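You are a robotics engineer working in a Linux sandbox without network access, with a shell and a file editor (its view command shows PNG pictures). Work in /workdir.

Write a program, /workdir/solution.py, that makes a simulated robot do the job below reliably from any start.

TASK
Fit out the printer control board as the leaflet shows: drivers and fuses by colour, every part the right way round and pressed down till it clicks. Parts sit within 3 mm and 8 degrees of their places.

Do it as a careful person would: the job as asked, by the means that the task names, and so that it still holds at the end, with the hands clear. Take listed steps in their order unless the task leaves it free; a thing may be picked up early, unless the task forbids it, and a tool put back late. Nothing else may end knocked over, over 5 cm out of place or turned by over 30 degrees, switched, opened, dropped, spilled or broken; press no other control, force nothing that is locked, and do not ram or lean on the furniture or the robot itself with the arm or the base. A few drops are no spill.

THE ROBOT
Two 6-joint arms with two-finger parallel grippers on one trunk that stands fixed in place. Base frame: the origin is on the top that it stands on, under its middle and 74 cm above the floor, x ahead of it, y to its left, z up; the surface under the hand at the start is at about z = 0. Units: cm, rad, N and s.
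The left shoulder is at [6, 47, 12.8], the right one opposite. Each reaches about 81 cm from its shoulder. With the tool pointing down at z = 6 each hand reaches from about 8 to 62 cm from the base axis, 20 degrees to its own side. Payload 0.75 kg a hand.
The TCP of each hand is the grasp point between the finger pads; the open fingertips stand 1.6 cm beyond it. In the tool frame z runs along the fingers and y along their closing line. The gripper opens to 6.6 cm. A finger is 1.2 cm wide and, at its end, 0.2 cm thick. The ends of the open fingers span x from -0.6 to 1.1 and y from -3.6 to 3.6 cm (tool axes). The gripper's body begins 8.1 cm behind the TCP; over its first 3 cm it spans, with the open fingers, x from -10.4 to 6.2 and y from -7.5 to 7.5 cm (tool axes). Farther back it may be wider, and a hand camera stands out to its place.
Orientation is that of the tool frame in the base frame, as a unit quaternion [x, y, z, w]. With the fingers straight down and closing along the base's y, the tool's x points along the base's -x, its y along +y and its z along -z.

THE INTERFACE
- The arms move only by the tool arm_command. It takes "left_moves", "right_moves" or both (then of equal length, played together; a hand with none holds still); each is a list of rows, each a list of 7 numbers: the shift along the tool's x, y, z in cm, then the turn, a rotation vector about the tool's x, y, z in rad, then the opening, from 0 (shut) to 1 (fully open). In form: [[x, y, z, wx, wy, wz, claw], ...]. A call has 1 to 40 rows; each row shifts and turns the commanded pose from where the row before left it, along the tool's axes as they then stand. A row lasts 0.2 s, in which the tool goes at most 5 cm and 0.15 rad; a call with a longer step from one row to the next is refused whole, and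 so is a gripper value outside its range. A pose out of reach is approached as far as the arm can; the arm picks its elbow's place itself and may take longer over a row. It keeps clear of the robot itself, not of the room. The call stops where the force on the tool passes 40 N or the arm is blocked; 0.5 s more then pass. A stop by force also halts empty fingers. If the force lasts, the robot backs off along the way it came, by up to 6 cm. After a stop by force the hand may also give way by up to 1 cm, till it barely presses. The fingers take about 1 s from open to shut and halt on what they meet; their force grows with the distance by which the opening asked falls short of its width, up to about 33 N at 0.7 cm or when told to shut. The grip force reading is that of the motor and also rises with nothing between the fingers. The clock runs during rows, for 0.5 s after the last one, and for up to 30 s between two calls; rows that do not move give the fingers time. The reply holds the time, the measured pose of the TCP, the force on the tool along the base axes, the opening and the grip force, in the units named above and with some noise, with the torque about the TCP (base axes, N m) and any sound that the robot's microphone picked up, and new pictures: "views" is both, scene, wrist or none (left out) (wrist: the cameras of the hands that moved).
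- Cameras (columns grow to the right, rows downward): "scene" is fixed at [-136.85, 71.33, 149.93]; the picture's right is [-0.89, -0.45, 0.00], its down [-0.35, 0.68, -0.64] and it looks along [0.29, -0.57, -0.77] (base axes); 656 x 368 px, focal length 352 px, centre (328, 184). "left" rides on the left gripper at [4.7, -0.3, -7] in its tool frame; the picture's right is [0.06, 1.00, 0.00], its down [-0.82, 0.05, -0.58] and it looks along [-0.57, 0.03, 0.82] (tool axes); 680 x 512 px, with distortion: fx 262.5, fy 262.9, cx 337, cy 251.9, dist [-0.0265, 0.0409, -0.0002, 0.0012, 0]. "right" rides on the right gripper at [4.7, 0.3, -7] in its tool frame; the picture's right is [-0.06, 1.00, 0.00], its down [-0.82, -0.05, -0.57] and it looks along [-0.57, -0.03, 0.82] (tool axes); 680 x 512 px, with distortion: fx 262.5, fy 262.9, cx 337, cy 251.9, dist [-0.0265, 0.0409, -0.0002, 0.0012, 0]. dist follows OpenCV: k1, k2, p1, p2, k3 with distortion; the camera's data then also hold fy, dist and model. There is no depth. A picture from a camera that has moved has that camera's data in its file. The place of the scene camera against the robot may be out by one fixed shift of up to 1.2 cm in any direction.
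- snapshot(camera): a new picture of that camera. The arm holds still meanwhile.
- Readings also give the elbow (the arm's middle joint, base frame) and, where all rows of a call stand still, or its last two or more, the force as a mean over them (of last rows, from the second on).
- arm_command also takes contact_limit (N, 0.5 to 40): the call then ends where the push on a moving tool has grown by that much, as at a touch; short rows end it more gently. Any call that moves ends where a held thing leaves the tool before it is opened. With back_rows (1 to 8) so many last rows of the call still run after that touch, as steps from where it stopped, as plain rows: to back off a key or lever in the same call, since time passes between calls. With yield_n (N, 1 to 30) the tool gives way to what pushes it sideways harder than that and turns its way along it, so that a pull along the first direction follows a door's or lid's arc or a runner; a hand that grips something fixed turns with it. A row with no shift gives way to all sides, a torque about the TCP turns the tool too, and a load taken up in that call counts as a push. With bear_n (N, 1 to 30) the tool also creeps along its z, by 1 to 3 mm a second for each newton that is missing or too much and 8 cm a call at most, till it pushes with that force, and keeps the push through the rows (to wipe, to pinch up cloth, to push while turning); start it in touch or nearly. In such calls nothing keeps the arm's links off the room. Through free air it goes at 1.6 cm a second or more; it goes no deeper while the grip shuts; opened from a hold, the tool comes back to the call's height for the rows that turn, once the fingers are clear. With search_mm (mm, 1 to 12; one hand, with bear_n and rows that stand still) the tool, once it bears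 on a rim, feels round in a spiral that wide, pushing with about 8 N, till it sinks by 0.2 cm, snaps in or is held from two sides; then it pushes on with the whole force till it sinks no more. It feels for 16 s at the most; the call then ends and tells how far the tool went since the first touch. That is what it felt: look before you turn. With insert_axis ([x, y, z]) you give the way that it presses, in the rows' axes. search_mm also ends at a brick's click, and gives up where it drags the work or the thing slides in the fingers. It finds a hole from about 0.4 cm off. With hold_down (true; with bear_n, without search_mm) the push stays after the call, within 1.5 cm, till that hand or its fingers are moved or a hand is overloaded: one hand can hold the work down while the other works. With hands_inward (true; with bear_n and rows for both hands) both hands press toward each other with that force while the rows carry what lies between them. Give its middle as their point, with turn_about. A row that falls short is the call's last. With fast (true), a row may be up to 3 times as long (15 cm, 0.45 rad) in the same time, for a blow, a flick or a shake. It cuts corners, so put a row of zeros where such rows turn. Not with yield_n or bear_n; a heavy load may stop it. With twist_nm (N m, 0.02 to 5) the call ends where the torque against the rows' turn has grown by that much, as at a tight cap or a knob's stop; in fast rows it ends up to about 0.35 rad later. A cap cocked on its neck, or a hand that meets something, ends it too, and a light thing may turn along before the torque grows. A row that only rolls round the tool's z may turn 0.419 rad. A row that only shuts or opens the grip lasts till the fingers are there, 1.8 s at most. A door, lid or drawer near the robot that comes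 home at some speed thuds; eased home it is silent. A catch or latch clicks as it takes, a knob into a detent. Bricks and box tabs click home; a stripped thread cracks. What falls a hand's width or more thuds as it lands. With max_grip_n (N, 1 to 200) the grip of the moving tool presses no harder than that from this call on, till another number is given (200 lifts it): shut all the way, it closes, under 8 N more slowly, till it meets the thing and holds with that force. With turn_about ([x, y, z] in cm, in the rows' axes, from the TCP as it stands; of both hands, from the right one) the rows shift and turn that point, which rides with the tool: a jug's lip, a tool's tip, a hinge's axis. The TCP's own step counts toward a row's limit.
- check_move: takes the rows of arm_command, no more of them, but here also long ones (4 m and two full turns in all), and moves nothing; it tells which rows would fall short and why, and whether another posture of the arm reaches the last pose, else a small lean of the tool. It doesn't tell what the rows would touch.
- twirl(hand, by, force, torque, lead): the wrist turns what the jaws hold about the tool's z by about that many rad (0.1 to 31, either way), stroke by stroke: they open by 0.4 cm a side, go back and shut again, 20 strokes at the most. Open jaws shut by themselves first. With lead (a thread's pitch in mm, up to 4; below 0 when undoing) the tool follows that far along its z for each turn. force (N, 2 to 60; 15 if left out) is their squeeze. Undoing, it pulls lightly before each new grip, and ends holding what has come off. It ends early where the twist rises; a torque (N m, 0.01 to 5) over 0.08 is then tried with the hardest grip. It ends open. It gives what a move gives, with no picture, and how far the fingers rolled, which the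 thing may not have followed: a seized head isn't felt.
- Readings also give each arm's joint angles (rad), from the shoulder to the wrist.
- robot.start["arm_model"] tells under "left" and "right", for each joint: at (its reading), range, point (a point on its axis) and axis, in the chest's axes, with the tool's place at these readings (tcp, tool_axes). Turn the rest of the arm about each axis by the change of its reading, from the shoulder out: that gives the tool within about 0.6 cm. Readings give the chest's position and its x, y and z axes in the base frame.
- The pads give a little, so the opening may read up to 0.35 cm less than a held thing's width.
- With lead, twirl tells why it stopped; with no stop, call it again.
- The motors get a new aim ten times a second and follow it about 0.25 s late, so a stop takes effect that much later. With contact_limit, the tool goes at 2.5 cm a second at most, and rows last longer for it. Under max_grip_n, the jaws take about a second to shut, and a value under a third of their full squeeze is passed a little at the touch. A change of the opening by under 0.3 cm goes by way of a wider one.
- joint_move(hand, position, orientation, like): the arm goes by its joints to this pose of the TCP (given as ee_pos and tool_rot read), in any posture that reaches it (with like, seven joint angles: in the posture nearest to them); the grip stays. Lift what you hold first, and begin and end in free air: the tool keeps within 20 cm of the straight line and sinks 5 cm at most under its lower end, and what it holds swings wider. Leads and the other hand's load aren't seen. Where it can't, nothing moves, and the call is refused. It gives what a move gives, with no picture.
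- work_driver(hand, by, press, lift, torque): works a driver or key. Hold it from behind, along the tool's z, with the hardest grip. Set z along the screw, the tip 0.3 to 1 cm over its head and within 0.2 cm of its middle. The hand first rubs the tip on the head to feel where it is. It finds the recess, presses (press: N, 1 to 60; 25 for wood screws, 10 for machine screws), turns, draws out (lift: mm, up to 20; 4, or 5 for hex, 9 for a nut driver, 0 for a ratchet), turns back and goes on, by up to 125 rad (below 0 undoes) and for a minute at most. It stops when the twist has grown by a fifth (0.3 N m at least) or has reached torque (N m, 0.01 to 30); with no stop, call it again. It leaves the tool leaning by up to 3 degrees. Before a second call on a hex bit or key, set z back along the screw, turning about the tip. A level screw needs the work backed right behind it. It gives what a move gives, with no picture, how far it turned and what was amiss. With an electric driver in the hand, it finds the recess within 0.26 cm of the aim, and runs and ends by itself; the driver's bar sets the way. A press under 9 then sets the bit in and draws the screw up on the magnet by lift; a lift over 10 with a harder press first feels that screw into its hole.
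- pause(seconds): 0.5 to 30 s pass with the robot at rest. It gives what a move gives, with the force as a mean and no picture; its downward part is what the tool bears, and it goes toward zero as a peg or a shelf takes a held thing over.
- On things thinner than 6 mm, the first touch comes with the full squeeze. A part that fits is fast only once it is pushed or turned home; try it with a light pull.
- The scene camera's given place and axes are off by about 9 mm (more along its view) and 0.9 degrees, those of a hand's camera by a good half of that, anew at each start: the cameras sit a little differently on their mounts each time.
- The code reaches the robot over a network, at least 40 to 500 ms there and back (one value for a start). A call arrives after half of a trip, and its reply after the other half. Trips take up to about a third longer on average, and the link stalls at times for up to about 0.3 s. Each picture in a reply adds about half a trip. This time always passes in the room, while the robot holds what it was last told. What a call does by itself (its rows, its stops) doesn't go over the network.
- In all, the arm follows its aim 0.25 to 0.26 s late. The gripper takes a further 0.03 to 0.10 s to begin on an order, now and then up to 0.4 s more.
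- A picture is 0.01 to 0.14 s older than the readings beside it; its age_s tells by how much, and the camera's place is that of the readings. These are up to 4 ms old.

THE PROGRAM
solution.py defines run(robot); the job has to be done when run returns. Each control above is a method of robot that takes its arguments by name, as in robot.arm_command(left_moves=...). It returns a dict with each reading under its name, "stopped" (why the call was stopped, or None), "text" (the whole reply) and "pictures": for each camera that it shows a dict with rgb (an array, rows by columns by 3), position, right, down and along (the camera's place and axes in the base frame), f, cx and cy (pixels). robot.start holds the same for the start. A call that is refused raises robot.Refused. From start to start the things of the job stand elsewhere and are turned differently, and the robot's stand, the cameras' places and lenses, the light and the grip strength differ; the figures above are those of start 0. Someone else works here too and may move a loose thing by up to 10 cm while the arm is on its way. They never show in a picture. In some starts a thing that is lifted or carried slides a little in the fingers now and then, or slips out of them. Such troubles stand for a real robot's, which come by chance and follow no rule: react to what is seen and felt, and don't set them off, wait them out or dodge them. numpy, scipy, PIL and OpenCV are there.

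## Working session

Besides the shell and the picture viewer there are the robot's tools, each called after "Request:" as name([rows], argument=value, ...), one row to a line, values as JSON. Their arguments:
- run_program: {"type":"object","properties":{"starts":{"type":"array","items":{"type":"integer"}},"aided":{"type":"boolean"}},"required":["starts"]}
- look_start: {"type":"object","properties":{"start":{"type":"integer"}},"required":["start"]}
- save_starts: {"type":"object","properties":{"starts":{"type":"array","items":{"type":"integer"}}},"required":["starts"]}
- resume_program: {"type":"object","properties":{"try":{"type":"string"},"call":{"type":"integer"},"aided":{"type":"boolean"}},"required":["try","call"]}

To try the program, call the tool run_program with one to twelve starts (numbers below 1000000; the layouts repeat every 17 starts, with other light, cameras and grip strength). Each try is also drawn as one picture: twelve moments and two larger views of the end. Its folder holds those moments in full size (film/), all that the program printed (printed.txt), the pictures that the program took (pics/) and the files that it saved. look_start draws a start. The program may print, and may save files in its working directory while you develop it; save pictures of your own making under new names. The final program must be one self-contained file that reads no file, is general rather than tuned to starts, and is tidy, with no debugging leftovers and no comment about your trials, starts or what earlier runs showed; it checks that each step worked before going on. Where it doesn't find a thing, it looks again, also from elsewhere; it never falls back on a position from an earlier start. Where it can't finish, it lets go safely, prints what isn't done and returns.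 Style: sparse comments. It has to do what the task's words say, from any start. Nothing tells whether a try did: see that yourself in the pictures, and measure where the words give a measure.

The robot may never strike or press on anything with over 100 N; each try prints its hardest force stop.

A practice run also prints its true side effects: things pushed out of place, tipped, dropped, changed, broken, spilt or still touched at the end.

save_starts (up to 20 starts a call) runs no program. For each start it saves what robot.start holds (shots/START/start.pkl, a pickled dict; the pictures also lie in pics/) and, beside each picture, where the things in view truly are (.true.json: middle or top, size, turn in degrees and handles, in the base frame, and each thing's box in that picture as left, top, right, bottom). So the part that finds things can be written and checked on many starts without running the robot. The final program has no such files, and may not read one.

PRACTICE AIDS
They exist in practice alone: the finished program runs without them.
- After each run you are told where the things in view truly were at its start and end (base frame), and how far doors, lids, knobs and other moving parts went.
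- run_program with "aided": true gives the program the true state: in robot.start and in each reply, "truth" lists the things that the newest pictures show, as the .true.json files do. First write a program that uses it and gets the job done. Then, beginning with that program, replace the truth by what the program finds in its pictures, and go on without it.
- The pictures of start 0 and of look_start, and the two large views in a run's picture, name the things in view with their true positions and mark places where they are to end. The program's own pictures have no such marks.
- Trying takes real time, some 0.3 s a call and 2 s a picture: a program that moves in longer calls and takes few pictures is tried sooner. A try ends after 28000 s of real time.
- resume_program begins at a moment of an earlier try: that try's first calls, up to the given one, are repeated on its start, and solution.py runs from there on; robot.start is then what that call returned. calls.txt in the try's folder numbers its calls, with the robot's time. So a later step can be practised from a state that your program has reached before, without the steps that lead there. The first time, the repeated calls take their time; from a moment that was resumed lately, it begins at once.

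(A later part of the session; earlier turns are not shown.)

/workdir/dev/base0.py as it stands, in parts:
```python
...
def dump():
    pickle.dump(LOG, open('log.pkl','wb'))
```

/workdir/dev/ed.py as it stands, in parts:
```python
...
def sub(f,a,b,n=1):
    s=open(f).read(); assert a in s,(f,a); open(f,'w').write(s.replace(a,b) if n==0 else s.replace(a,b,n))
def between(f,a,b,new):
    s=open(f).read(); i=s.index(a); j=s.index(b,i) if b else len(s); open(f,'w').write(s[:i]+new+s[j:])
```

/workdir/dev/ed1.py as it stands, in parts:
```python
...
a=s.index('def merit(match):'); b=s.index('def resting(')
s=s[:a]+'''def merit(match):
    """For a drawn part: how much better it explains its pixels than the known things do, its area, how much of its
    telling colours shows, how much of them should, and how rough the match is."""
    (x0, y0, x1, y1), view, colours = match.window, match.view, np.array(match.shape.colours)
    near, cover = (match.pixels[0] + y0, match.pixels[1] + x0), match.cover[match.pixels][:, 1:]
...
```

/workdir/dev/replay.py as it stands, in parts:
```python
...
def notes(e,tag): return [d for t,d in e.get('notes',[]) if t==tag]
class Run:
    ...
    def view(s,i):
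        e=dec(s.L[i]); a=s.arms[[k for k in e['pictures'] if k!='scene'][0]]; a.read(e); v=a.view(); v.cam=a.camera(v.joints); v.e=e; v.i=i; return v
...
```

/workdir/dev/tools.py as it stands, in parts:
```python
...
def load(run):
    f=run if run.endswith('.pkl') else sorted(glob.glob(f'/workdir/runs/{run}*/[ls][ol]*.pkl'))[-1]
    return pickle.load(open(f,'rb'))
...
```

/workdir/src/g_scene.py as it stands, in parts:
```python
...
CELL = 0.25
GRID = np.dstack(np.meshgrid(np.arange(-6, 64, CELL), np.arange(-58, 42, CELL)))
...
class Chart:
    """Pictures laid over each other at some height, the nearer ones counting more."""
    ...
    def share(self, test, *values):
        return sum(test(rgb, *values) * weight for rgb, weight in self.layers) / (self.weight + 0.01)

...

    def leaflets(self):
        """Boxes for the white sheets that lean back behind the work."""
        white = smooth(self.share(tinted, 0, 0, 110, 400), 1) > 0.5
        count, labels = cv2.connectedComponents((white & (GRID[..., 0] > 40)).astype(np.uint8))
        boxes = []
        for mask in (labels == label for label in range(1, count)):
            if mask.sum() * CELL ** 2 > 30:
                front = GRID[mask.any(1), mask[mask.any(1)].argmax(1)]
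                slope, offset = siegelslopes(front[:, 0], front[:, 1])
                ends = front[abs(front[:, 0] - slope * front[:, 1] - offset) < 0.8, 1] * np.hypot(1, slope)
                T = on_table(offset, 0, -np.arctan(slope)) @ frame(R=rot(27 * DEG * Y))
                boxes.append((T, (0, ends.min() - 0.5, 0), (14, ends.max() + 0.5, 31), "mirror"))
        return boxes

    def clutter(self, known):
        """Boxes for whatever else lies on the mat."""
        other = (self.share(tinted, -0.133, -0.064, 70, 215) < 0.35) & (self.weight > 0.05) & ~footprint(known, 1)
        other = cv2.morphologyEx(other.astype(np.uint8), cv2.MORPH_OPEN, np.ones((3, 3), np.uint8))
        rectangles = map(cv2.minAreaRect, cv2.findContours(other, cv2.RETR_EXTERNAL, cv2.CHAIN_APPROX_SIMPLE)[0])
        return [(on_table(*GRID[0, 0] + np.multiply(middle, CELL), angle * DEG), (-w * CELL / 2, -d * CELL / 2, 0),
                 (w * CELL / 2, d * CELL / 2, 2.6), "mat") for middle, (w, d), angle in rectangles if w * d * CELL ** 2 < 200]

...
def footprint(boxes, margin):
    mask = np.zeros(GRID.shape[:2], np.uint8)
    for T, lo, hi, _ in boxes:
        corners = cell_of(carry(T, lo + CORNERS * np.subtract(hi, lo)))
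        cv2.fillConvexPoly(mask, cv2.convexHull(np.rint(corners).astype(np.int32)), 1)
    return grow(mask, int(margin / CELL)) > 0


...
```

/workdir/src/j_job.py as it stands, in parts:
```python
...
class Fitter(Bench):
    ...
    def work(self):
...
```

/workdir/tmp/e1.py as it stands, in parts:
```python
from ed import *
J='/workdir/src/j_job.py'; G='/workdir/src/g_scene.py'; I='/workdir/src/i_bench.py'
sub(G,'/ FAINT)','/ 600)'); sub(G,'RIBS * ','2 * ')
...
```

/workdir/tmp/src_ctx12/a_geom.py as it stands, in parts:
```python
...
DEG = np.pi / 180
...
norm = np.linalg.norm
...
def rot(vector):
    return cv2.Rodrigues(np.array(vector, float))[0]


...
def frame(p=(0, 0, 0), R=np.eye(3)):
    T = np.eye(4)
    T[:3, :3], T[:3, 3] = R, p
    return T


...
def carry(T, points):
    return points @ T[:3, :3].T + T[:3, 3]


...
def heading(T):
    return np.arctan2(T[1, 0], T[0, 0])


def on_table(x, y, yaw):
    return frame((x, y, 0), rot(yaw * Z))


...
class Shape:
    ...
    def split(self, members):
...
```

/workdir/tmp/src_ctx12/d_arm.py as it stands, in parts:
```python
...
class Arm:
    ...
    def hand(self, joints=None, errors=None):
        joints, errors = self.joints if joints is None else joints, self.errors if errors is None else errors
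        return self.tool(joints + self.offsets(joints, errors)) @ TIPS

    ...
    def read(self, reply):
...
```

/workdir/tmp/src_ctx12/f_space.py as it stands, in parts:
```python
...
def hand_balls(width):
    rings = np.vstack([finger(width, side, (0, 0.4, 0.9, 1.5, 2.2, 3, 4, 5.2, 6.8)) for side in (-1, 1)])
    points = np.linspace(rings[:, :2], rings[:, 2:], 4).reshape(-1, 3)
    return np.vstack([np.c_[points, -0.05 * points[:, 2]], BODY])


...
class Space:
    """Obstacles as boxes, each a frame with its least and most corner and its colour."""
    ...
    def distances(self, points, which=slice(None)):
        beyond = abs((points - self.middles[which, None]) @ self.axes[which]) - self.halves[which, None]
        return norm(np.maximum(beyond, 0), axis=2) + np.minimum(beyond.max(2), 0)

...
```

```bash
cd /workdir; cat dev/replay.py | head -50; awk '$1>=119 && $1<=135' runs/037_start65/out.txt | cut -c1-200; cat > tmp/t2.py <<'EOF'
from replay import *
import builtins; builtins.say=lambda *a,**k:None
R=Run('/workdir/runs/037_start65/slim.pkl'); L=R.L; a=R.arms['right']
np.set_printoptions(precision=3,suppress=True,linewidth=200)
for i in range(136,155):
    e=L[i]; a.read(e)
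    print(i,e['call'][:5],a.joints,a.hand()[:3,3].round(2),e['right_force'],e['right_width'],[ (d['miss']*10).round(1) for t,d in e.get('notes',[]) if t=='settle'], e['stopped'])
print(L[141]['text'][:600])
EOF
./py tmp/t2.py
```

```text
from calib import *
from d_arm import *
class Fake:
    def __init__(s,start): s.start=start
def dec(e): return dict(e,pictures={k:dict(p,rgb=img(e,k)) for k,p in e['pictures'].items()})
def arm_views(L,side,tags=('survey',)):
    es=[dec(e) for e in L if e['side']==side and e['tag'] in tags]
    a=Arm(Fake(es[0]),side); vs=[]
    for e in es: a.read(e); v=a.view(); v.e=e; vs.append(v)
    a.learn_camera(vs); return a,vs
def notes(e,tag): return [d for t,d in e.get('notes',[]) if t==tag]
class Run:
    def __init__(s,f):
        s.L=L=load(f); s.arms={k:Arm(Fake(L[0]),k) for k in('left','right')}
        c=[d for e in L for d in notes(e,'calib')][-1]; s.place=c['place']; s.B=on_table(*s.place)
        for k,a in s.arms.items(): a.__dict__.update(c['arms'][k])
    def view(s,i):
        e=dec(s.L[i]); a=s.arms[[k for k in e['pictures'] if k!='scene'][0]]; a.read(e); v=a.view(); v.cam=a.camera(v.joints); v.e=e; v.i=i; return v
    def tagged(s,tag): return [(i,d) for i,e in enumerate(s.L) for d in notes(e,tag)]
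def crop(v,p,r=48,size=190,gam=.75):
    x,y=v.project(carry(inv(v.cam),np.array(p,float))).astype(int)
    return cv2.resize(np.clip(255*(v.patch(v.rgb,x-r,y-r,x+r,y+r)/215)**gam,0,255).astype(np.uint8),(size,size),interpolation=cv2.INTER_CUBIC)
def fitpic(v,shape,T,r=55,scale=2,gain=1.3,more=()):
    x,y=v.project(carry(T,shape.middle)); x=np.clip(x,r,680-r); y=np.clip(y,r,512-r)
    im=np.clip(v.patch(v.rgb,int(x-r),int(y-r),int(x+r),int(y+r))*gain,0,255).astype(np.uint8); im=cv2.resize(im,None,fx=scale,fy=scale,interpolation=cv2.INTER_CUBIC)
    win=(int(x-r),int(y-r),int(x-r)+2*r,int(y-r)+2*r); im=im[:2*r*scale,:2*r*scale]
    for s,t in [(shape,T),*more]:
        g=s.group[s.draw(v,t,win,scale)][:im.shape[0],:im.shape[1]]; e=(g!=np.roll(g,1,0))|(g!=np.roll(g,1,1)); im[e]=(im[e]*.4+np.array([255,0,255])*.6).astype(np.uint8)
    return im
NAMES={'motor driver':'driver','wide terminal plug':'wide plug','narrow terminal plug':'narrow plug','radio module':'radio','memory stick':'stick','memory card':'card'}
def kind_of(name):
    for a,b in NAMES.items(): name=name.replace(a,b)
    return KINDS.get(name)
def survey(n):
    L=load(glob.glob('/workdir/data/00[56]_start%d.pkl'%n)[0]); c=load('/workdir/data/survey_calib.pkl')[n]; vs=[]; arms=[]
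    for side in('left','right'):
        es=[dec(e) for e in L if e['side']==side and e['tag']=='survey']; a=Arm(Fake(es[0]),side); a.__dict__.update(c['arms'][side]); arms.append(a)
        for e in es: a.read(e); v=a.view(); v.cam=v.camera; vs.append(v)
    return arms,vs,c['place'],load('/workdir/data/layouts.pkl')[n%17]
def show(v,kind,T,more=(),size=260):
    c=inv(v.camera); p=carry(c@T,kind.shape.middle); r=int(v.focal[0]*(norm(kind.shape.size)/2+0.9)/p[2]); s=max(1,round(size/2/r))
    a=fitpic(v,kind.shape,c@T,r,s,1.25,[(sh,c@t) for sh,t in more]); x,y=v.project(p); x=np.clip(x,r,680-r); y=np.clip(y,r,512-r)
    b=np.clip(v.patch(v.rgb,int(x-r),int(y-r),int(x+r),int(y+r))*1.25,0,255).astype(np.uint8)
    return [cv2.resize(z,(size,size),interpolation=cv2.INTER_CUBIC) for z in(b,a)]
def truth_at(L,i,kind,p):
    for e in L[i::-1][:40]:
        c=[t for t in e.get('truth') or [] if kind_of(t['name']) is kind]
        if c: return min(c,key=lambda t:norm(t['centre']-p))
def final_truth(L):
    last={}
119 holder 0 [-0.7 -0.4 -0.5]
119 exam pink driver fit 1.87 a 0.96 d [1.0 -1.1 0.1] 1 lead 1.96 B 2.96 at [20.7 10.1 0.6] t180 err [-3.7 -1.7 -0.5] T180 y1
119 stage pink driver left 6.59 tip [0.0 2.6 6.7] dir [0.0 0.8 0.6] w 1.54 2.64 onward 6.79
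122 pre pink driver fit 1.82 a 0.84 d [0.4 0.0 0.2] 1 err [-3.3 -1.7 -0.3] T180 y1
124 grip pink driver miss 0.08 width -0.10 off [0.2 -0.3 0.8]
125 held pink driver fit 1.17 a 0.74 d [0.4 0.1 0.3] 0 err [-3.1 -2.2 0.2] T178 y1
135 exam pink driver fit 1.70 a 0.74 d [0.1 -0.5 -0.5] 1 lead 0.78 B 2.62 at [44.2 -2.1 0.9] t90 err [-3.9 2.0 -0.5] T90 y1
135 plan pink driver right 6.77 tip [0.0 4.8 9.8] dir [0.0 0.6 -0.8] w 1.54 2.64
136 arm_c [ 0.439 -0.409  2.015  0.113  1.53  -0.6  ] [ 26.89 -36.08  20.06] [0.2, -0.5, 0.6] 6.57 [] None
137 arm_c [ 0.53   0.784  1.216  1.114  1.153 -1.859] [44.16 -2.46  3.51] [-13.2, -8.1, 4.4] 2.78 [] None
138 joint [ 0.531  0.785  1.213  1.112  1.153 -1.85 ] [44.19 -2.42  3.54] [-3.4, -1.2, -2.0] 2.78 [] None
139 arm_c [ 0.53   0.797  1.218  1.125  1.141 -1.888] [44.28 -2.38  2.82] [-4.2, -2.0, 6.2] 2.78 [] None
140 arm_c [ 0.532  0.816  1.237  1.164  1.108 -1.963] [44.34 -2.07  1.6 ] [-3.2, -2.5, 15.0] 2.78 [array([  0.4,  -5.1, -11.8,  -0.3,   0.5,  -0.3])] None
141 arm_c [ 0.541  0.813  1.262  1.158  1.072 -1.975] [44.14 -2.04  0.78] [2.4, 3.4, 8.0] 2.78 [array([ 2.5, -5.4, -3.6, -0.2,  0.7, -0.3])] None
142 arm_c [ 0.542  0.812  1.271  1.156  1.07  -1.971] [43.89 -2.14  0.5 ] [-1.4, 3.3, 7.0] 2.78 [array([ 4.9, -4.4, -0.8, -0.1,  0.6, -0.2])] None
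143 arm_c [ 0.542  0.809  1.279  1.161  1.063 -1.969] [43.89 -2.15  0.48] [8.2, 7.2, 5.6] 2.74 [array([ 4.9, -4.2, -0.6, -0.1,  0.5, -0.2])] None
144 arm_c [ 0.529  0.767  1.28   1.126  1.076 -1.909] [44.51 -2.88  2.38] [12.7, 8.3, -6.3] 2.76 [] None
145 arm_c [ 0.731  0.904  0.716  0.367  1.461 -1.389] [44.07 -2.16  4.03] [-11.5, -9.5, 0.4] 6.58 [] None
146 arm_c [ 0.889  0.805  0.9   -0.103  1.292  0.929] [43.93 -2.19  4.08] [-2.7, -3.5, 2.6] 6.58 [] None
147 arm_c [0.546 0.768 1.193 0.974 1.134 1.391] [44.47 -2.73  3.62] [1.5, 0.3, 4.9] 2.77 [] None
148 joint [0.546 0.769 1.193 0.974 1.135 1.392] [44.47 -2.75  3.6 ] [-1.0, -1.8, -2.7] 2.77 [] None
149 arm_c [0.549 0.781 1.205 0.982 1.113 1.37 ] [44.39 -2.66  2.61] [-0.4, -0.8, 3.0] 2.77 [] None
150 arm_c [0.554 0.8   1.199 0.995 1.107 1.387] [44.25 -2.29  1.86] [-21.1, -15.0, 14.6] 2.77 [array([  1.6,  -3.8, -12.6,  -0. ,  -0.2,   0.2])] None
151 arm_c [0.561 0.802 1.197 0.971 1.098 1.394] [44.19 -2.27  1.44] [-24.2, -15.3, 17.8] 2.77 [array([ 2.2, -4. , -8.4,  0.2, -0.1,  0.2])] None
152 arm_c [0.561 0.802 1.196 0.969 1.098 1.395] [44.2  -2.26  1.43] [-22.2, -12.9, 17.9] 2.77 [array([ 2.1, -4.1, -8.3,  0.2, -0.1,  0.2])] None
153 arm_c [0.565 0.796 1.215 0.977 1.065 1.378] [44.31 -2.1   1.24] [1.0, 2.2, 12.4] 2.77 [array([ 1. , -5.6, -6.3,  0.1,  0.1,  0.3])] None
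154 arm_c [0.553 0.769 1.211 0.954 1.091 1.415] [44.69 -2.79  2.63] [0.9, 1.9, -7.8] 2.77 [] None
time_s: 432.4
left_ee_pos: [27.56, 35.68, 21.46]
left_tool_rot: [0.507, 0.861, 0.017, 0.022]
left_force: [4.9, -3.7, 1.1]
left_ft_torque: [-0.17, -0.14, -0.02]
left_width: 6.55
left_gripper_force: 0.0
left_joint angles: [0.511, -0.41, 0.0, 2.025, -0.035, 1.484, -0.552]
left_elbow: [0.11, 50.23, 42.77]
right_ee_pos: [46.7, -3.82, 3.83]
right_tool_rot: [0.715, -0.508, -0.363, -0.314]
right_force: [2.4, 3.4, 8.0]
right_ft_torque: [-0.2, -0.73, 0.08]
right_width: 2.78
right_gripper_force: 0.0
right_joint angles: [0.541, 0.813, 0.0, 1.262, 1.157, 1.072, -1.976]
right_elbow: [28.28, -33.72, 29.05]
r
```

```bash
cd /workdir; cat > tmp/t3.py <<'EOF'
from replay import *
from i_bench import *
import builtins; builtins.say=lambda *a,**k:None; builtins.note=lambda *a,**k:0
R=Run('/workdir/runs/037_start65/log.pkl'); L=R.L; a=R.arms['right']
np.set_printoptions(precision=2,suppress=True,linewidth=200)
ims=[cv2.resize(img(L[i],'right' if 'right' in L[i]['pictures'] else 'left'),None,fx=.75,fy=.75) for i in (134,135,139,149)]
cv2.imwrite('/workdir/tmp/v.png',np.vstack([np.hstack(ims[:2]),np.hstack(ims[2:])])[...,::-1])
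boxes=notes(L[139],'pre')[0]['boxes']; sp=Space(boxes)
for i in (140,141,143,151):
    a.read(L[i]); h=a.hand(); B=hand_balls(2.7); D=sp.distances(carry(h,B[:,:3]))-B[:,3]; D[0]=9
    k,j=np.unravel_index(D.argmin(),D.shape); print(i,'z',h[:3,2],'x',h[:3,0],D.min(),boxes[k][0][:3,3],boxes[k][1:],B[j])
print([(b[0][:3,3],b[0][:3,0],b[1],b[2]) for b in boxes if b[2][2]>30 and b[3]=='mirror'])
print([(t['name'],t['centre'],t.get('size')) for t in L[139]['truth']][:16])
EOF
./py tmp/t3.py
```

```text
140 z [-0.27  0.75 -0.6 ] x [ 0.26 -0.54 -0.8 ] 2.084335408956738 [38.99 -3.64 -0.15] (array([-1.51, -0.66,  0.  ]), array([1.51, 0.65, 2.27]), 'green') [-0.81  1.92 -0.9   0.05]
141 z [-0.25  0.75 -0.62] x [ 0.27 -0.56 -0.78] 1.6229419787005752 [38.99 -3.64 -0.15] (array([-1.51, -0.66,  0.  ]), array([1.51, 0.65, 2.27]), 'green') [-1.02  2.18 -1.5   0.08]
143 z [-0.25  0.75 -0.62] x [ 0.26 -0.57 -0.78] 1.3820008737586742 [38.99 -3.64 -0.15] (array([-1.51, -0.66,  0.  ]), array([1.51, 0.65, 2.27]), 'green') [-1.02  2.18 -1.5   0.08]
151 z [-0.24  0.65 -0.72] x [-0.24  0.68  0.7 ] 1.9138851983844436 [38.99 -3.64 -0.15] (array([-1.51, -0.66,  0.  ]), array([1.51, 0.65, 2.27]), 'green') [ 0.67 -1.92 -0.9   0.05]
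[(array([47.25,  0.  ,  0.  ]), array([ 0.89,  0.  , -0.45]), (0, np.float64(0.75), 0), (14, np.float64(18.25), 31)), (array([53.15,  0.  ,  0.  ]), array([ 0.87, -0.17, -0.45]), (0, np.float64(30.34906805723635), 0), (14, np.float64(37.97779342490697), 31))]
[('purple motor driver', [27.1, 4.0, 2.0], [1.6, 2.0, 1.1]), ('red motor driver', [27.1, 0.7, 2.0], [1.6, 2.0, 1.1]), ('yellow motor driver', [27.1, -2.6, 2.0], [1.6, 2.0, 1.1]), ('pink motor driver', [44.6, -2.3, 1.0], [1.6, 2.0, 1.1]), ('wide terminal plug', [39.2, -3.6, 1.2], [3.0, 1.3, 2.3]), ('narrow terminal plug', [38.2, -24.1, 1.2], [1.5, 1.3, 2.3]), ('radio module', [35.4, -30.9, 0.8], [2.6, 1.6, 1.5]), ('memory card', [12.4, 17.5, 2.2], [2.4, 0.2, 3.2]), ('memory stick', [15.0, 12.8, 2.9], [1.8, 0.8, 4.5]), ('heat sink', [31.0, -36.8, 0.8], [1.9, 1.4, 1.6]), ('heat sink', [34.7, 4.9, 0.8], [1.9, 1.4, 1.6]), ('heat sink', [40.4, -17.1, 0.8], [1.9, 1.4, 1.6]), ('leaflet', [59.7, -1.4, 13.3], [42.0, 19.3, 26.5]), ('idler gear', [26.4, 32.5, 0.8], [3.9, 3.8, 1.5]), ('small gear', [25.7, 39.5, 0.8], [1.9, 1.9, 1.5]), ('spur gear', [33.7, 37.5, 0.6], [4.9, 4.8, 1.2])]
```

View /workdir/tmp/v.png

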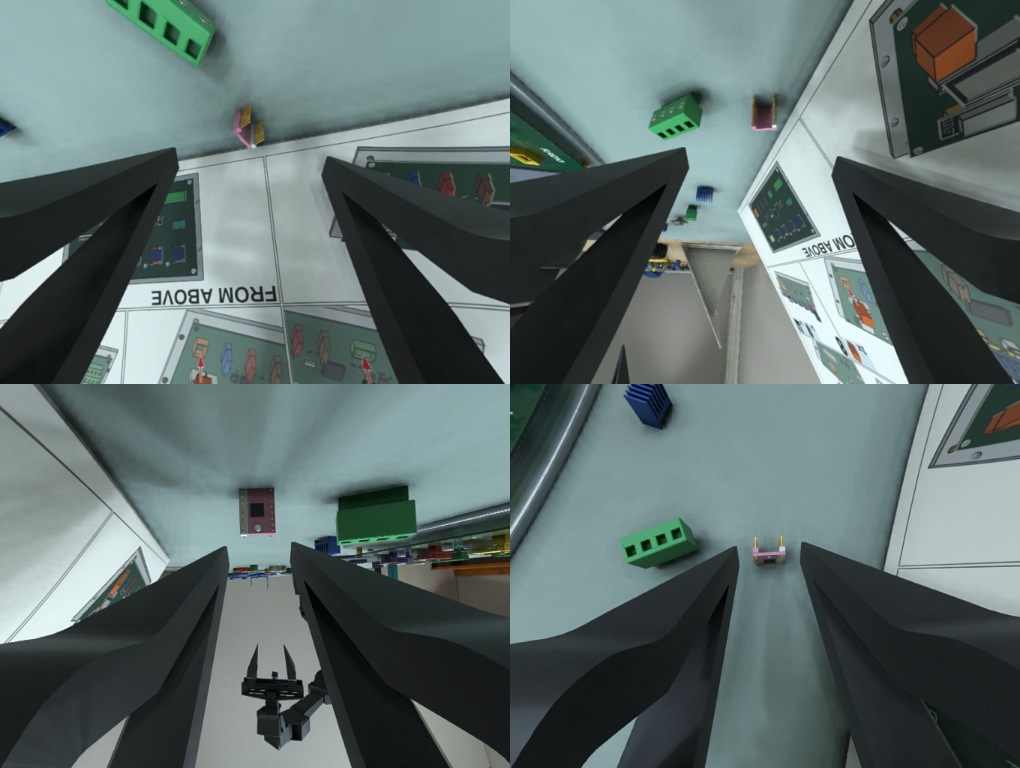

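```bash
cd /workdir; cat > tmp/t4.py <<'EOF'
from replay import *
np.set_printoptions(precision=1,suppress=True,linewidth=200)
for d in sorted(glob.glob('/workdir/runs/03[037]*')):
    L=load(d+'/slim.pkl'); T=[t for e in L for t in e.get('truth') or [] if t['name']=='leaflet']
    st=[n for e in L for n in notes(e,'stock') if 'boxes' in n]
    s=''
    for n in st:
        s+=' |'+' '.join('x%.1f a%.0f y%.0f..%.0f;'%(b[0][0,3],heading(b[0])/DEG,b[1][1],b[2][1]) for b in n['boxes'] if b[2][2]>30 and b[3]=='mirror')
    print(d[-11:],os.path.exists(d+'/log.pkl'),T[0]['centre'],T[0]['yaw'],'moved %.1f'%norm(np.subtract(T[-1]['centre'],T[0]['centre'])),s)
EOF
sed -i '1a import os' tmp/t4.py; ./py tmp/t4.py
```

```text
030_start44 True [57.4, -2.4, 13.3] -91.0 moved 0.0  |x47.8 a-1 y-24..19;
030_start45 True [56.4, -7.8, 13.3] -94.0 moved 0.0  |x47.6 a-3 y-28..15; |x47.6 a-3 y-28..15; |x47.6 a-3 y-28..15; |x47.6 a-3 y-28..15; |x47.6 a-3 y-28..15; |x47.6 a-3 y-28..15; |x47.6 a-3 y-28..15;
030_start46 True [55.9, 4.0, 13.3] -89.0 moved 0.0  |x46.4 a1 y-18..24; x29.9 a-32 y42..50;
030_start47 True [56.6, -4.7, 13.3] -89.0 moved 0.0  |x47.4 a2 y-26..17; x46.0 a0 y35..42;
030_start48 True [56.1, -2.6, 13.3] -94.0 moved 0.0  |x46.3 a-3 y-23..20; |x46.3 a-3 y-23..20; |x46.3 a-3 y-23..20; |x46.3 a-3 y-23..20; |x46.3 a-3 y-23..20;
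030_start49 True [59.5, -9.7, 13.3] -84.0 moved 0.6  |x49.4 a4 y-32..-22; x48.8 a5 y-22..8;
030_start50 True [55.5, -4.2, 13.3] -88.0 moved 0.0  |x45.2 a2 y-26..17; x45.5 a0 y35..42;
030_start51 True [56.8, 0.8, 13.3] -90.0 moved 0.0  |x47.8 a0 y-21..22; x51.8 a0 y30..42;
033_start52 True [55.6, 3.5, 13.3] -92.0 moved 52.5  |x45.5 a-2 y-18..25; x45.8 a0 y34..42;
033_start53 True [53.9, -13.8, 13.3] -88.0 moved 0.0  |x25.0 a31 y-68..-58; x44.4 a3 y-36..8;
033_start54 True [57.7, -12.2, 13.3] -90.0 moved 0.0  |x40.8 a21 y-61..-51; x48.8 a0 y-34..9; x47.0 a0 y29..42; |x39.4 a23 y-63..-52; x48.8 a0 y-34..9; x47.0 a0 y29..42; |x48.4 a14 y-59..-49; x48.8 a0 y-34..9; x47.0 a0 y29..42;
033_start55 True [57.2, -14.1, 13.3] -99.0 moved 0.0  |x92.4 a-34 y-64..-52; x50.0 a-9 y-34..8; |x71.7 a-14 y-57..-47; x50.0 a-9 y-34..8; |x80.7 a-23 y-59..-49; x50.0 a-9 y-34..8; |x80.7 a-23 y-59..-49; x50.0 a-9 y-34..8; |x99.1 a-40 y-68..-55; x50.0 a-9 y-34..8; |x83.9 a-27 y-60..-50; x50.0 a-9 y-34..8;
033_start56 True [61.2, -11.7, 13.3] -92.0 moved 0.0  |x51.9 a-1 y-32..11; |x51.9 a-1 y-32..11;
033_start57 True [61.5, -11.7, 13.3] -93.0 moved 0.0  |x52.7 a-3 y-32..11; x51.2 a0 y30..42;
033_start58 True [55.5, -8.7, 13.3] -93.0 moved 0.0  |x46.4 a-3 y-30..13; |x46.5 a-3 y-30..13;
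033_start59 True [56.0, 3.6, 13.3] -86.0 moved 0.2  |x47.5 a4 y-19..24; x35.1 a-27 y39..47; |x47.8 a3 y-19..24; x35.5 a-27 y39..47;
033_start60 True [53.5, 4.4, 13.3] -86.0 moved 0.0  |x44.4 a4 y-17..26; x45.8 a0 y35..42;
037_start63 True [55.9, 4.0, 13.3] -89.0 moved 0.0  |x46.5 a1 y-18..24; x33.4 a-29 y38..48;
037_start64 True [56.6, -4.7, 13.3] -89.0 moved 0.0  |x47.4 a2 y-26..17;
037_start65 True [56.1, -2.6, 13.3] -94.0 moved 4.6  |x47.2 a0 y1..18; x53.2 a-11 y30..38;
037_start66 True [59.5, -9.7, 13.3] -84.0 moved 0.0  |x48.8 a6 y-32..11;
037_start67 True [55.5, -4.2, 13.3] -88.0 moved 0.0  |x45.2 a2 y-26..17;Traceback (most recent call last):
  File "/workdir/tmp/t4.py", line 10, in <module>
    print(d[-11:],os.path.exists(d+'/log.pkl'),T[0]['centre'],T[0]['yaw'],'moved %.1f'%norm(np.subtract(T[-1]['centre'],T[0]['centre'])),s)
                                               ~^^^
IndexError: list index out of range
```

```bash
cd /workdir; cat > tmp/t5.py <<'EOF'
from replay import *
from i_bench import *
import builtins,sys,pickle; builtins.say=lambda *a,**k:None; builtins.note=lambda *a,**k:0
out={}
for d in sorted(glob.glob('/workdir/runs/03[037]*')):
    R=Run(d+'/log.pkl'); L=R.L
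    T=[t for e in L for t in e.get('truth') or [] if t['name']=='leaflet' and t['centre'][1]<20]
    n=[n for e in L for n in notes(e,'stock') if 'boxes' in n][0]
    c=Chart([R.view(i) for i in n['views']],0.6)
    out[d[-11:]]=dict(layers=[(rgb[:,160:].astype(np.float16),w[:,160:].astype(np.float16)) for rgb,w in c.layers if w[:,160:].max()>0],T=T[:1])
    del R,L
pickle.dump(out,open('/workdir/tmp/charts.pkl','wb'))
EOF
time ./py tmp/t5.py; cat > tmp/t6.py <<'EOF'
from replay import *
from i_bench import *
import pickle
C=pickle.load(open('/workdir/tmp/charts.pkl','rb')); ims=[]
for k in ['037_start65','030_start49','030_start48','037_start68']:
    c=Chart([],0); c.layers=[(a.astype(np.float32),b.astype(np.float32)) for a,b in C[k]['layers']]; c.weight=sum(w for _,w in c.layers)
    rgb=np.dstack([c.share(lambda r:r[...,j]) for j in range(3)]); w=c.share(tinted,0,0,110,400); m=c.share(tinted,-0.133,-0.064,70,215)
    ims+=[rgb,np.dstack([w,m,np.minimum(c.weight*5,1)*.5])*255]
cv2.imwrite('/workdir/tmp/v.png',cv2.resize(np.hstack(ims).clip(0,255).astype(np.uint8)[::-1,:,::-1],None,fx=1.3,fy=1.3))
EOF
./py tmp/t6.py
```

```text
real	0m15.536s
user	0m14.231s
sys	0m0.772s
```

View /workdir/tmp/v.png

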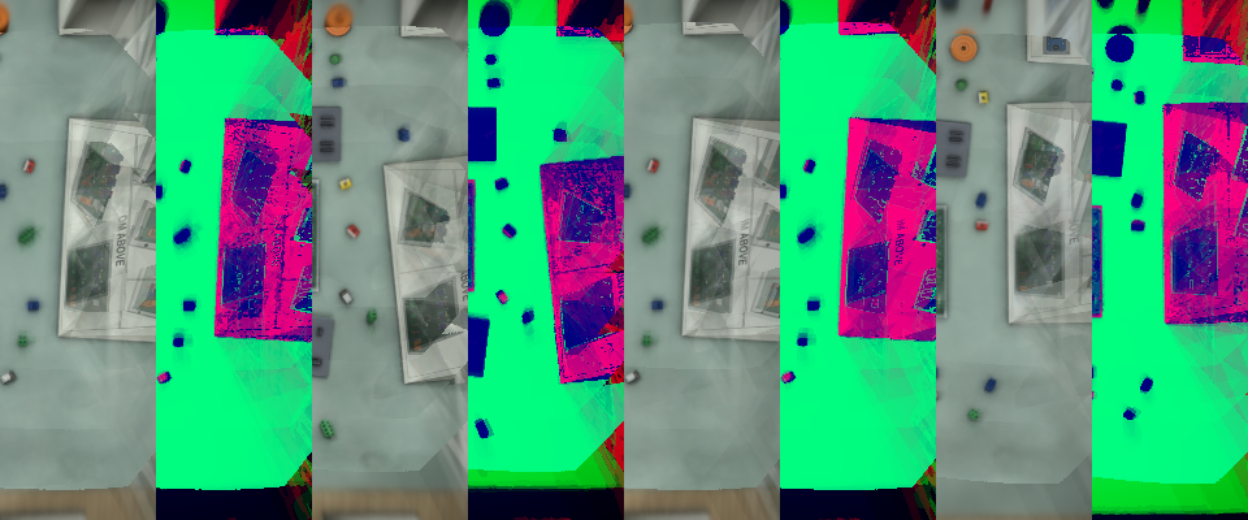

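```bash
cd /workdir; cat > tmp/e3.py <<'EOF'
from ed import *
G='/workdir/src/g_scene.py'
between(G,'    def leaflets(self):','    def clutter(self, known):','''    def covered(self):
        return (self.share(tinted, -0.133, -0.064, 70, 215) < 0.35) & (self.weight > 0.05)

    def leaflets(self):
        """Boxes for the white sheets that lean back behind the work."""
        white, boxes = self.share(tinted, 0, 0, 90, 400), []
        count, labels = cv2.connectedComponents((self.covered() & (GRID[..., 0] > 41)).astype(np.uint8))
        for mask in (labels == label for label in range(1, count)):
            if white[mask].sum() * CELL ** 2 > 10 and mask.any(1).sum() > 4:
                front = GRID[mask.any(1), mask[mask.any(1)].argmax(1)]
                slope, offset = siegelslopes(front[:, 0], front[:, 1])
                foot = on_table(offset, 0, -np.arctan(slope))
                behind, along = ((GRID[mask] - (offset, 0)) @ foot[:2, :2]).T
                ends = along[behind < 2]
                boxes.append((foot @ frame(R=rot(27 * DEG * Y)), (0, ends.min() - 0.5, 0), (14, ends.max() + 0.5, 31), "mirror"))
        return boxes

''')
sub(G,'''        other = (self.share(tinted, -0.133, -0.064, 70, 215) < 0.35) & (self.weight > 0.05) & ~footprint(known, 1)
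''','''        other = self.covered() & ~footprint(known, 1)
''')
EOF
./py tmp/e3.py; cat > tmp/t6.py <<'EOF'
from replay import *
from i_bench import *
import pickle
C=pickle.load(open('/workdir/tmp/charts.pkl','rb')); ims=[]
for k in C:
    c=Chart([],0); c.layers=[(np.pad(a.astype(np.float32),((0,0),(160,0),(0,0))),np.pad(b.astype(np.float32),((0,0),(160,0)))) for a,b in C[k]['layers']]; c.weight=sum(w for _,w in c.layers)
    T=C[k]['T']
    print(k,T and (T[0]['centre'][:2],T[0]['yaw']+90),' '.join('x%.1f a%.0f y%.0f..%.0f;'%(b[0][0,3],heading(b[0])/DEG,b[1][1],b[2][1]) for b in c.leaflets()))
EOF
./py tmp/t6.py
```

```text
030_start44 ([57.4, -2.4], -1.0) x47.8 a-2 y-24..19; x46.0 a0 y34..42;
030_start45 ([56.4, -7.8], -4.0) x47.6 a-3 y-28..15; x45.8 a0 y35..42;
030_start46 ([55.9, 4.0], 1.0) x46.4 a1 y-18..25; x46.2 a0 y34..42;
030_start47 ([56.6, -4.7], 1.0) x47.4 a2 y-26..17; x46.0 a0 y35..42;
030_start48 ([56.1, -2.6], -4.0) x46.3 a-3 y-23..20; x45.2 a0 y35..42;
030_start49 ([59.5, -9.7], 6.0) x48.7 a5 y-32..11; x51.2 a0 y34..42;
030_start50 ([55.5, -4.2], 2.0) x45.3 a2 y-26..17; x45.5 a0 y35..42;
030_start51 ([56.8, 0.8], 0.0) x47.8 a0 y-21..22; x51.5 a0 y30..42;
033_start52 ([55.6, 3.5], -2.0) x45.5 a-2 y-18..25; x45.5 a0 y34..42;
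033_start53 ([53.9, -13.8], 2.0) x44.5 a3 y-36..8; x46.5 a0 y35..42;
033_start54 ([57.7, -12.2], 0.0) x48.8 a0 y-34..9; x47.0 a0 y29..42;
033_start55 ([57.2, -14.1], -9.0) x158.7 a-64 y-131..-105; x50.0 a-9 y-35..8; x53.4 a3 y34..42;
033_start56 ([61.2, -11.7], -2.0) x51.9 a-1 y-32..11; x50.2 a0 y35..42;
033_start57 ([61.5, -11.7], -3.0) x52.7 a-3 y-32..11; x50.1 a-2 y30..42;
033_start58 ([55.5, -8.7], -3.0) x46.5 a-3 y-30..13; x46.0 a0 y34..42;
033_start59 ([56.0, 3.6], 4.0) x47.5 a4 y-19..24; x47.0 a0 y34..42;
033_start60 ([53.5, 4.4], 4.0) x44.4 a4 y-18..26; x45.8 a0 y35..42;
037_start63 ([55.9, 4.0], 1.0) x46.6 a1 y-18..25; x46.5 a0 y34..42;
037_start64 ([56.6, -4.7], 1.0) x47.5 a2 y-26..17; x46.0 a0 y35..42;
037_start65 ([56.1, -2.6], -4.0) x46.3 a-3 y-23..20; x99.1 a53 y45..69;
037_start66 ([59.5, -9.7], 6.0) x48.9 a6 y-33..11; x51.0 a0 y34..42;
037_start67 ([55.5, -4.2], 2.0) x45.2 a2 y-26..17; x45.5 a0 y35..42;
037_start68 [] x47.8 a0 y-21..22; x51.5 a0 y30..42;
037_start69 ([55.6, 3.5], -2.0) x45.4 a-2 y-18..25; x45.8 a0 y34..42;
037_start70 ([53.9, -13.8], 2.0) x44.5 a3 y-35..8; x46.5 a0 y35..42;
037_start71 ([57.7, -12.2], 0.0) x48.8 a0 y-34..9; x47.0 a0 y29..42;
037_start72 ([57.2, -14.1], -9.0) x50.0 a-9 y-35..8;
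```

```bash
cd /workdir; cat > tmp/e4.py <<'EOF'
from ed import *
G='/workdir/src/g_scene.py'
sub(G,'''    def covered(self):
        return (self.share(tinted, -0.133, -0.064, 70, 215) < 0.35) & (self.weight > 0.05)
''','''    def covered(self, weight):
        return (self.share(tinted, -0.133, -0.064, 70, 215) < 0.35) & (self.weight > weight)
''')
sub(G,'(self.covered() & (GRID[..., 0] > 41))','(self.covered(0.02) & (GRID > (41, -48)).all(2))')
sub(G,'self.covered() & ~','self.covered(0.05) & ~')
EOF
./py tmp/e4.py; ./py tmp/t6.py | cut -d')' -f2 | paste - - ; awk '$1>=373 && $1<=384' runs/037_start65/out.txt | cut -c1-200;  awk '$1>=369 && $1<=381' runs/037_start69/out.txt | cut -c1-200; awk '$1>=236 && $1<=246' runs/037_start72/out.txt | cut -c1-200
```

```text
 x47.8 a-2 y-24..19; x46.0 a0 y34..42;	 x47.6 a-3 y-28..15; x52.1 a9 y35..43;
 x46.4 a1 y-18..25; x54.7 a-8 y30..42; x46.2 a0 y34..42;	 x47.4 a2 y-26..17; x46.0 a0 y35..42;
 x46.3 a-3 y-23..20; x45.2 a0 y35..42;	 x50.6 a14 y-50..-42; x48.7 a5 y-32..11; x51.2 a0 y34..42;
 x45.3 a2 y-26..17; x45.5 a0 y35..42;	 x47.8 a0 y-21..22; x51.5 a0 y30..42;
 x45.5 a-2 y-18..25; x45.5 a0 y34..42;	 x44.5 a3 y-36..8; x46.5 a0 y35..42;
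 x48.8 a0 y-34..9; x47.0 a0 y29..42;	 x50.0 a-9 y-35..8; x53.4 a3 y34..42;
 x51.9 a-1 y-32..11; x50.2 a0 y35..42;	 x105.8 a-45 y-65..-59; x52.7 a-3 y-32..11; x50.1 a-2 y30..42;
 x46.5 a-3 y-30..13; x46.0 a0 y34..42;	 x47.5 a4 y-19..24; x47.0 a0 y34..42;
 x44.4 a4 y-18..26; x54.6 a-21 y6..16; x45.8 a0 y35..42;	 x46.6 a1 y-18..25; x46.5 a0 y34..42;
 x47.5 a2 y-26..17; x46.0 a0 y35..42;	 x46.3 a-3 y-23..20; x97.0 a51 y42..67;
 x39.5 a27 y-54..-46; x48.9 a6 y-33..11; x51.2 a0 y34..42;	 x86.3 a-31 y-54..-46; x45.2 a2 y-26..17; x45.5 a0 y35..42;
037_start68 [] x47.8 a0 y-21..22; x51.5 a0 y30..42;	 x45.4 a-2 y-18..25; x45.8 a0 y34..42;
 x44.5 a3 y-35..8; x46.5 a0 y35..42;	 x48.8 a0 y-34..9; x47.0 a0 y29..42;
 x50.0 a-9 y-35..8; x51.5 a0 y34..42;	
373 exam red fuse fit 2.37 a 0.98 d [0.9 1.2 1.7] 3 lead 1.53 B 2.98 at [16.2 -36.3 0.3] t90 err [-0.1 -1.0 -0.4] T90 y33
373 rival 0.47 [np.str_('red'), np.str_('red')]
373 plan red fuse right 6.45 tip [1.0 0.0 9.9] dir [-0.7 0.0 -0.7] w 1.88 2.98
376 pre red fuse fit 2.12 a 0.96 d [-0.0 0.2 -1.3] 0 err [-0.1 -0.8 -1.7] T90 y77
381 STOP stopped in row 2 (right hand): the force on the tool passed its limit at 40 N (the reading [0.2 3.8 0.6]
382 grip red fuse miss 0.25 width 0.49 off [0.8 1.6 2.2]
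383 TROUBLE red fuse the grip was wrong
369 exam brown fuse fit 1.78 a 0.79 d [0.8 -0.1 0.4] 1 lead 0.32 B 2.45 at [2.6 -19.5 0.2] t91 err [-5.7 -0.3 -0.5] T90 y163
369 rival -2.29 [np.str_('mat'), np.str_('mat')]
370 exam brown fuse fit 2.12 a 0.87 d [0.3 -0.4 -0.1] 0 lead 1.65 B 2.87 at [2.7 -19.6 0.2] t91 err [-5.3 -0.8 -0.6] T90 y152
370 rival -0.58 [np.str_('mat'), np.str_('mat'), np.str_('orange')]
370 plan brown fuse right 6.68 tip [-1.0 0.0 9.9] dir [0.7 0.0 -0.7] w 1.88 2.98
373 pre brown fuse fit 2.21 a 0.96 d [1.4 0.1 -0.7] 1 err [-3.9 -0.7 -1.3] T90 y112
378 STOP stopped in row 2 (right hand): the force on the tool passed its limit at 40 N (the reading [0.6 3.2 -2.7]
379 grip brown fuse miss 0.17 width 0.88 off [-0.4 1.5 2.2]
380 TROUBLE brown fuse the grip was wrong
236 exam brown fuse fit 2.44 a 0.97 d [0.8 -0.3 0.9] 1 lead 0.96 B 2.95 at [17.4 -23.7 0.3] t91 err [1.0 -0.7 0.0] T90 y-163
236 rival -1.56 [np.str_('mat'), np.str_('mat')]
236 plan brown fuse right 6.43 tip [-1.2 0.0 10.1] dir [0.8 0.0 -0.6] w 1.88 2.98
239 pre brown fuse fit 0.88 a 0.11 d [-0.2 -0.6 -2.2] 0 err [0.8 -1.3 -2.2] T90 y-151
244 grip brown fuse miss 0.29 width -0.08 off [-3.1 0.9 2.4]
245 TROUBLE brown fuse the grip was wrong
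```

```bash
cd /workdir; cat > dev/calls.py <<'EOF'
from replay import *
import builtins,sys; builtins.say=lambda *a,**k:None
f=lambda v,n=1:'['+' '.join('%.*f'%(n,x) for x in v)+']'
for spec in sys.argv[1:]:
    d,a,b,name=spec.split(':'); R=Run('/workdir/runs/%s/slim.pkl'%d); L=R.L; print(spec)
    for i in range(int(a),int(b)+1):
        e=L[i]; side='left' if 'left_moves' in e['args'] or e['args'].get('hand')=='left' else 'right'; A=R.arms[side]; A.read(e)
        t=[t for t in e.get('truth') or [] if name in t['name']]
        print(i,e['call'][0],len(e['args'].get(side+'_moves',[])),side[0],f(A.joints,2),f(A.hand()[:3,3],2),f(e[side+'_force'],0),'w',e[side+'_width'],*[f(n['miss'][:3]*10) for k,n in e.get('notes',[]) if k=='settle'],*[(x['centre'],x['tilt'],x['yaw']) for x in t[:1]],(e['stopped'] or '')[:20],e.get('heard') or '')
EOF
./py dev/calls.py 037_start65:376:384:"red fuse" 037_start69:373:381:"brown fuse" 037_start72:239:246:"brown fuse"
```

```text
037_start65:376:384:red fuse
376 a 5 r [1.37 0.09 2.46 -0.29 1.33 -0.35] [16.07 -36.26 2.39] [-0 -1 5] w 2.99 ([16.2, -36.2, 0.3], 90, 113.0)  
377 a 6 r [1.36 0.15 2.47 -0.30 1.25 -0.33] [16.28 -36.08 0.43] [-2 3 12] w 3.0 [-1.1 -1.5 -2.0] ([16.2, -36.2, 0.3], 90, 113.0)  
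378 a 2 r [1.37 0.14 2.48 -0.31 1.24 -0.33] [16.26 -36.05 0.44] [0 9 13] w 2.98 [-0.9 -1.8 -2.0] ([16.2, -36.2, 0.3], 90, 113.0)  
379 a 2 r [1.37 0.15 2.47 -0.31 1.24 -0.33] [16.26 -36.05 0.41] [-0 0 26] w 2.98 [-0.9 -1.8 -1.8] ([16.2, -36.2, 0.3], 90, 113.0)  
380 a 2 r [1.37 0.15 2.47 -0.31 1.25 -0.33] [16.26 -36.05 0.41] [-2 -0 33] w 2.98 [-0.9 -1.8 -1.7] ([16.2, -36.2, 0.3], 90, 113.0)  
381 a 2 r [1.37 0.15 2.47 -0.31 1.25 -0.33] [16.24 -36.07 0.45] [0 4 1] w 2.36 ([16.1, -36.2, 0.3], 90, 112.0) stopped in row 2 (ri 
382 j 0 r [1.37 0.15 2.47 -0.31 1.25 -0.33] [16.25 -36.07 0.45] [-0 -2 -4] w 2.37 ([16.1, -36.2, 0.3], 90, 112.0)  
383 a 2 r [1.37 0.15 2.47 -0.31 1.25 -0.33] [16.25 -36.04 0.45] [0 -0 -5] w 2.96 ([16.1, -36.2, 0.3], 90, 112.0)  
384 a 6 r [1.37 0.05 2.46 -0.30 1.34 -0.37] [16.26 -35.82 3.06] [0 0 -8] w 2.96 ([16.1, -36.2, 0.3], 90, 112.0)  
037_start69:373:381:brown fuse
373 a 4 r [2.28 -0.02 2.61 -1.14 0.84 -0.71] [2.52 -19.52 2.42] [-4 -0 5] w 2.97 ([3.2, -19.5, 0.3], 90, -133.0)  
374 a 6 r [2.28 0.06 2.63 -1.21 0.82 -0.59] [2.78 -19.71 0.47] [-1 -3 13] w 3.02 [-0.1 1.0 -2.1] ([3.2, -19.5, 0.3], 90, -133.0)  
375 a 2 r [2.28 0.06 2.63 -1.21 0.81 -0.60] [2.78 -19.71 0.46] [-2 -10 15] w 2.99 [-0.1 1.0 -1.9] ([3.2, -19.5, 0.3], 90, -133.0)  
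376 a 2 r [2.27 0.05 2.63 -1.20 0.80 -0.61] [2.75 -19.67 0.47] [-4 -14 20] w 3.1 [0.2 0.6 -2.0] ([3.2, -19.5, 0.3], 90, -133.0)  
377 a 2 r [2.27 0.05 2.63 -1.21 0.80 -0.60] [2.75 -19.65 0.46] [1 -19 31] w 3.16 [0.2 0.4 -2.0] ([3.2, -19.5, 0.3], 90, -133.0)  
378 a 2 r [2.27 0.06 2.63 -1.22 0.80 -0.60] [2.75 -19.46 0.48] [1 3 -3] w 2.78 ([3.3, -19.4, 0.3], 90, -132.0) stopped in row 2 (ri 
379 j 0 r [2.27 0.06 2.63 -1.22 0.80 -0.60] [2.73 -19.47 0.49] [-5 2 -7] w 2.76 ([3.3, -19.4, 0.3], 90, -132.0)  
380 a 2 r [2.27 0.06 2.63 -1.22 0.80 -0.59] [2.66 -19.45 0.48] [0 1 -4] w 3.4 ([3.3, -19.4, 0.3], 90, -132.0)  
381 a 6 r [2.27 -0.06 2.61 -1.12 0.84 -0.74] [2.54 -19.45 3.06] [-1 0 -9] w 3.4 ([3.3, -19.4, 0.3], 90, -132.0)  
037_start72:239:246:brown fuse
239 a 5 r [1.42 0.29 2.04 -0.35 1.39 -0.40] [17.43 -23.52 2.49] [-0 -0 4] w 2.97 ([17.3, -23.6, 0.3], 90, 115.0)  
240 a 6 r [1.43 0.34 2.05 -0.36 1.33 -0.38] [17.21 -23.50 0.42] [-0 4 16] w 3.05 [1.3 -1.5 -2.2] ([17.3, -23.6, 0.3], 90, 115.0)  
241 a 2 r [1.43 0.33 2.06 -0.37 1.32 -0.38] [17.22 -23.48 0.44] [-2 9 17] w 3.01 [1.2 -1.8 -2.4] ([17.3, -23.6, 0.3], 90, 115.0)  
242 a 2 r [1.44 0.33 2.07 -0.37 1.31 -0.38] [17.23 -23.47 0.43] [-2 9 17] w 3.02 [1.2 -1.8 -2.4] ([17.3, -23.6, 0.3], 90, 115.0)  
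243 a 2 r [1.43 0.33 2.07 -0.37 1.31 -0.38] [17.21 -23.49 0.43] [-4 4 21] w 3.02 [1.3 -1.6 -2.4] ([17.3, -23.6, 0.3], 90, 115.0)  
244 a 2 r [1.44 0.32 2.07 -0.36 1.32 -0.38] [17.04 -23.57 0.43] [-0 0 0] w 1.8 ([17.1, -23.7, 0.3], 90, 73.0)  
245 a 2 r [1.43 0.32 2.07 -0.37 1.31 -0.38] [17.11 -23.51 0.43] [1 3 -3] w 2.42 ([17.1, -23.7, 0.3], 90, 117.0)  
246 a 6 r [1.43 0.26 2.05 -0.35 1.38 -0.41] [17.00 -23.42 3.03] [-0 -2 -7] w 2.42 ([17.1, -23.7, 0.3], 90, 117.0)  
```

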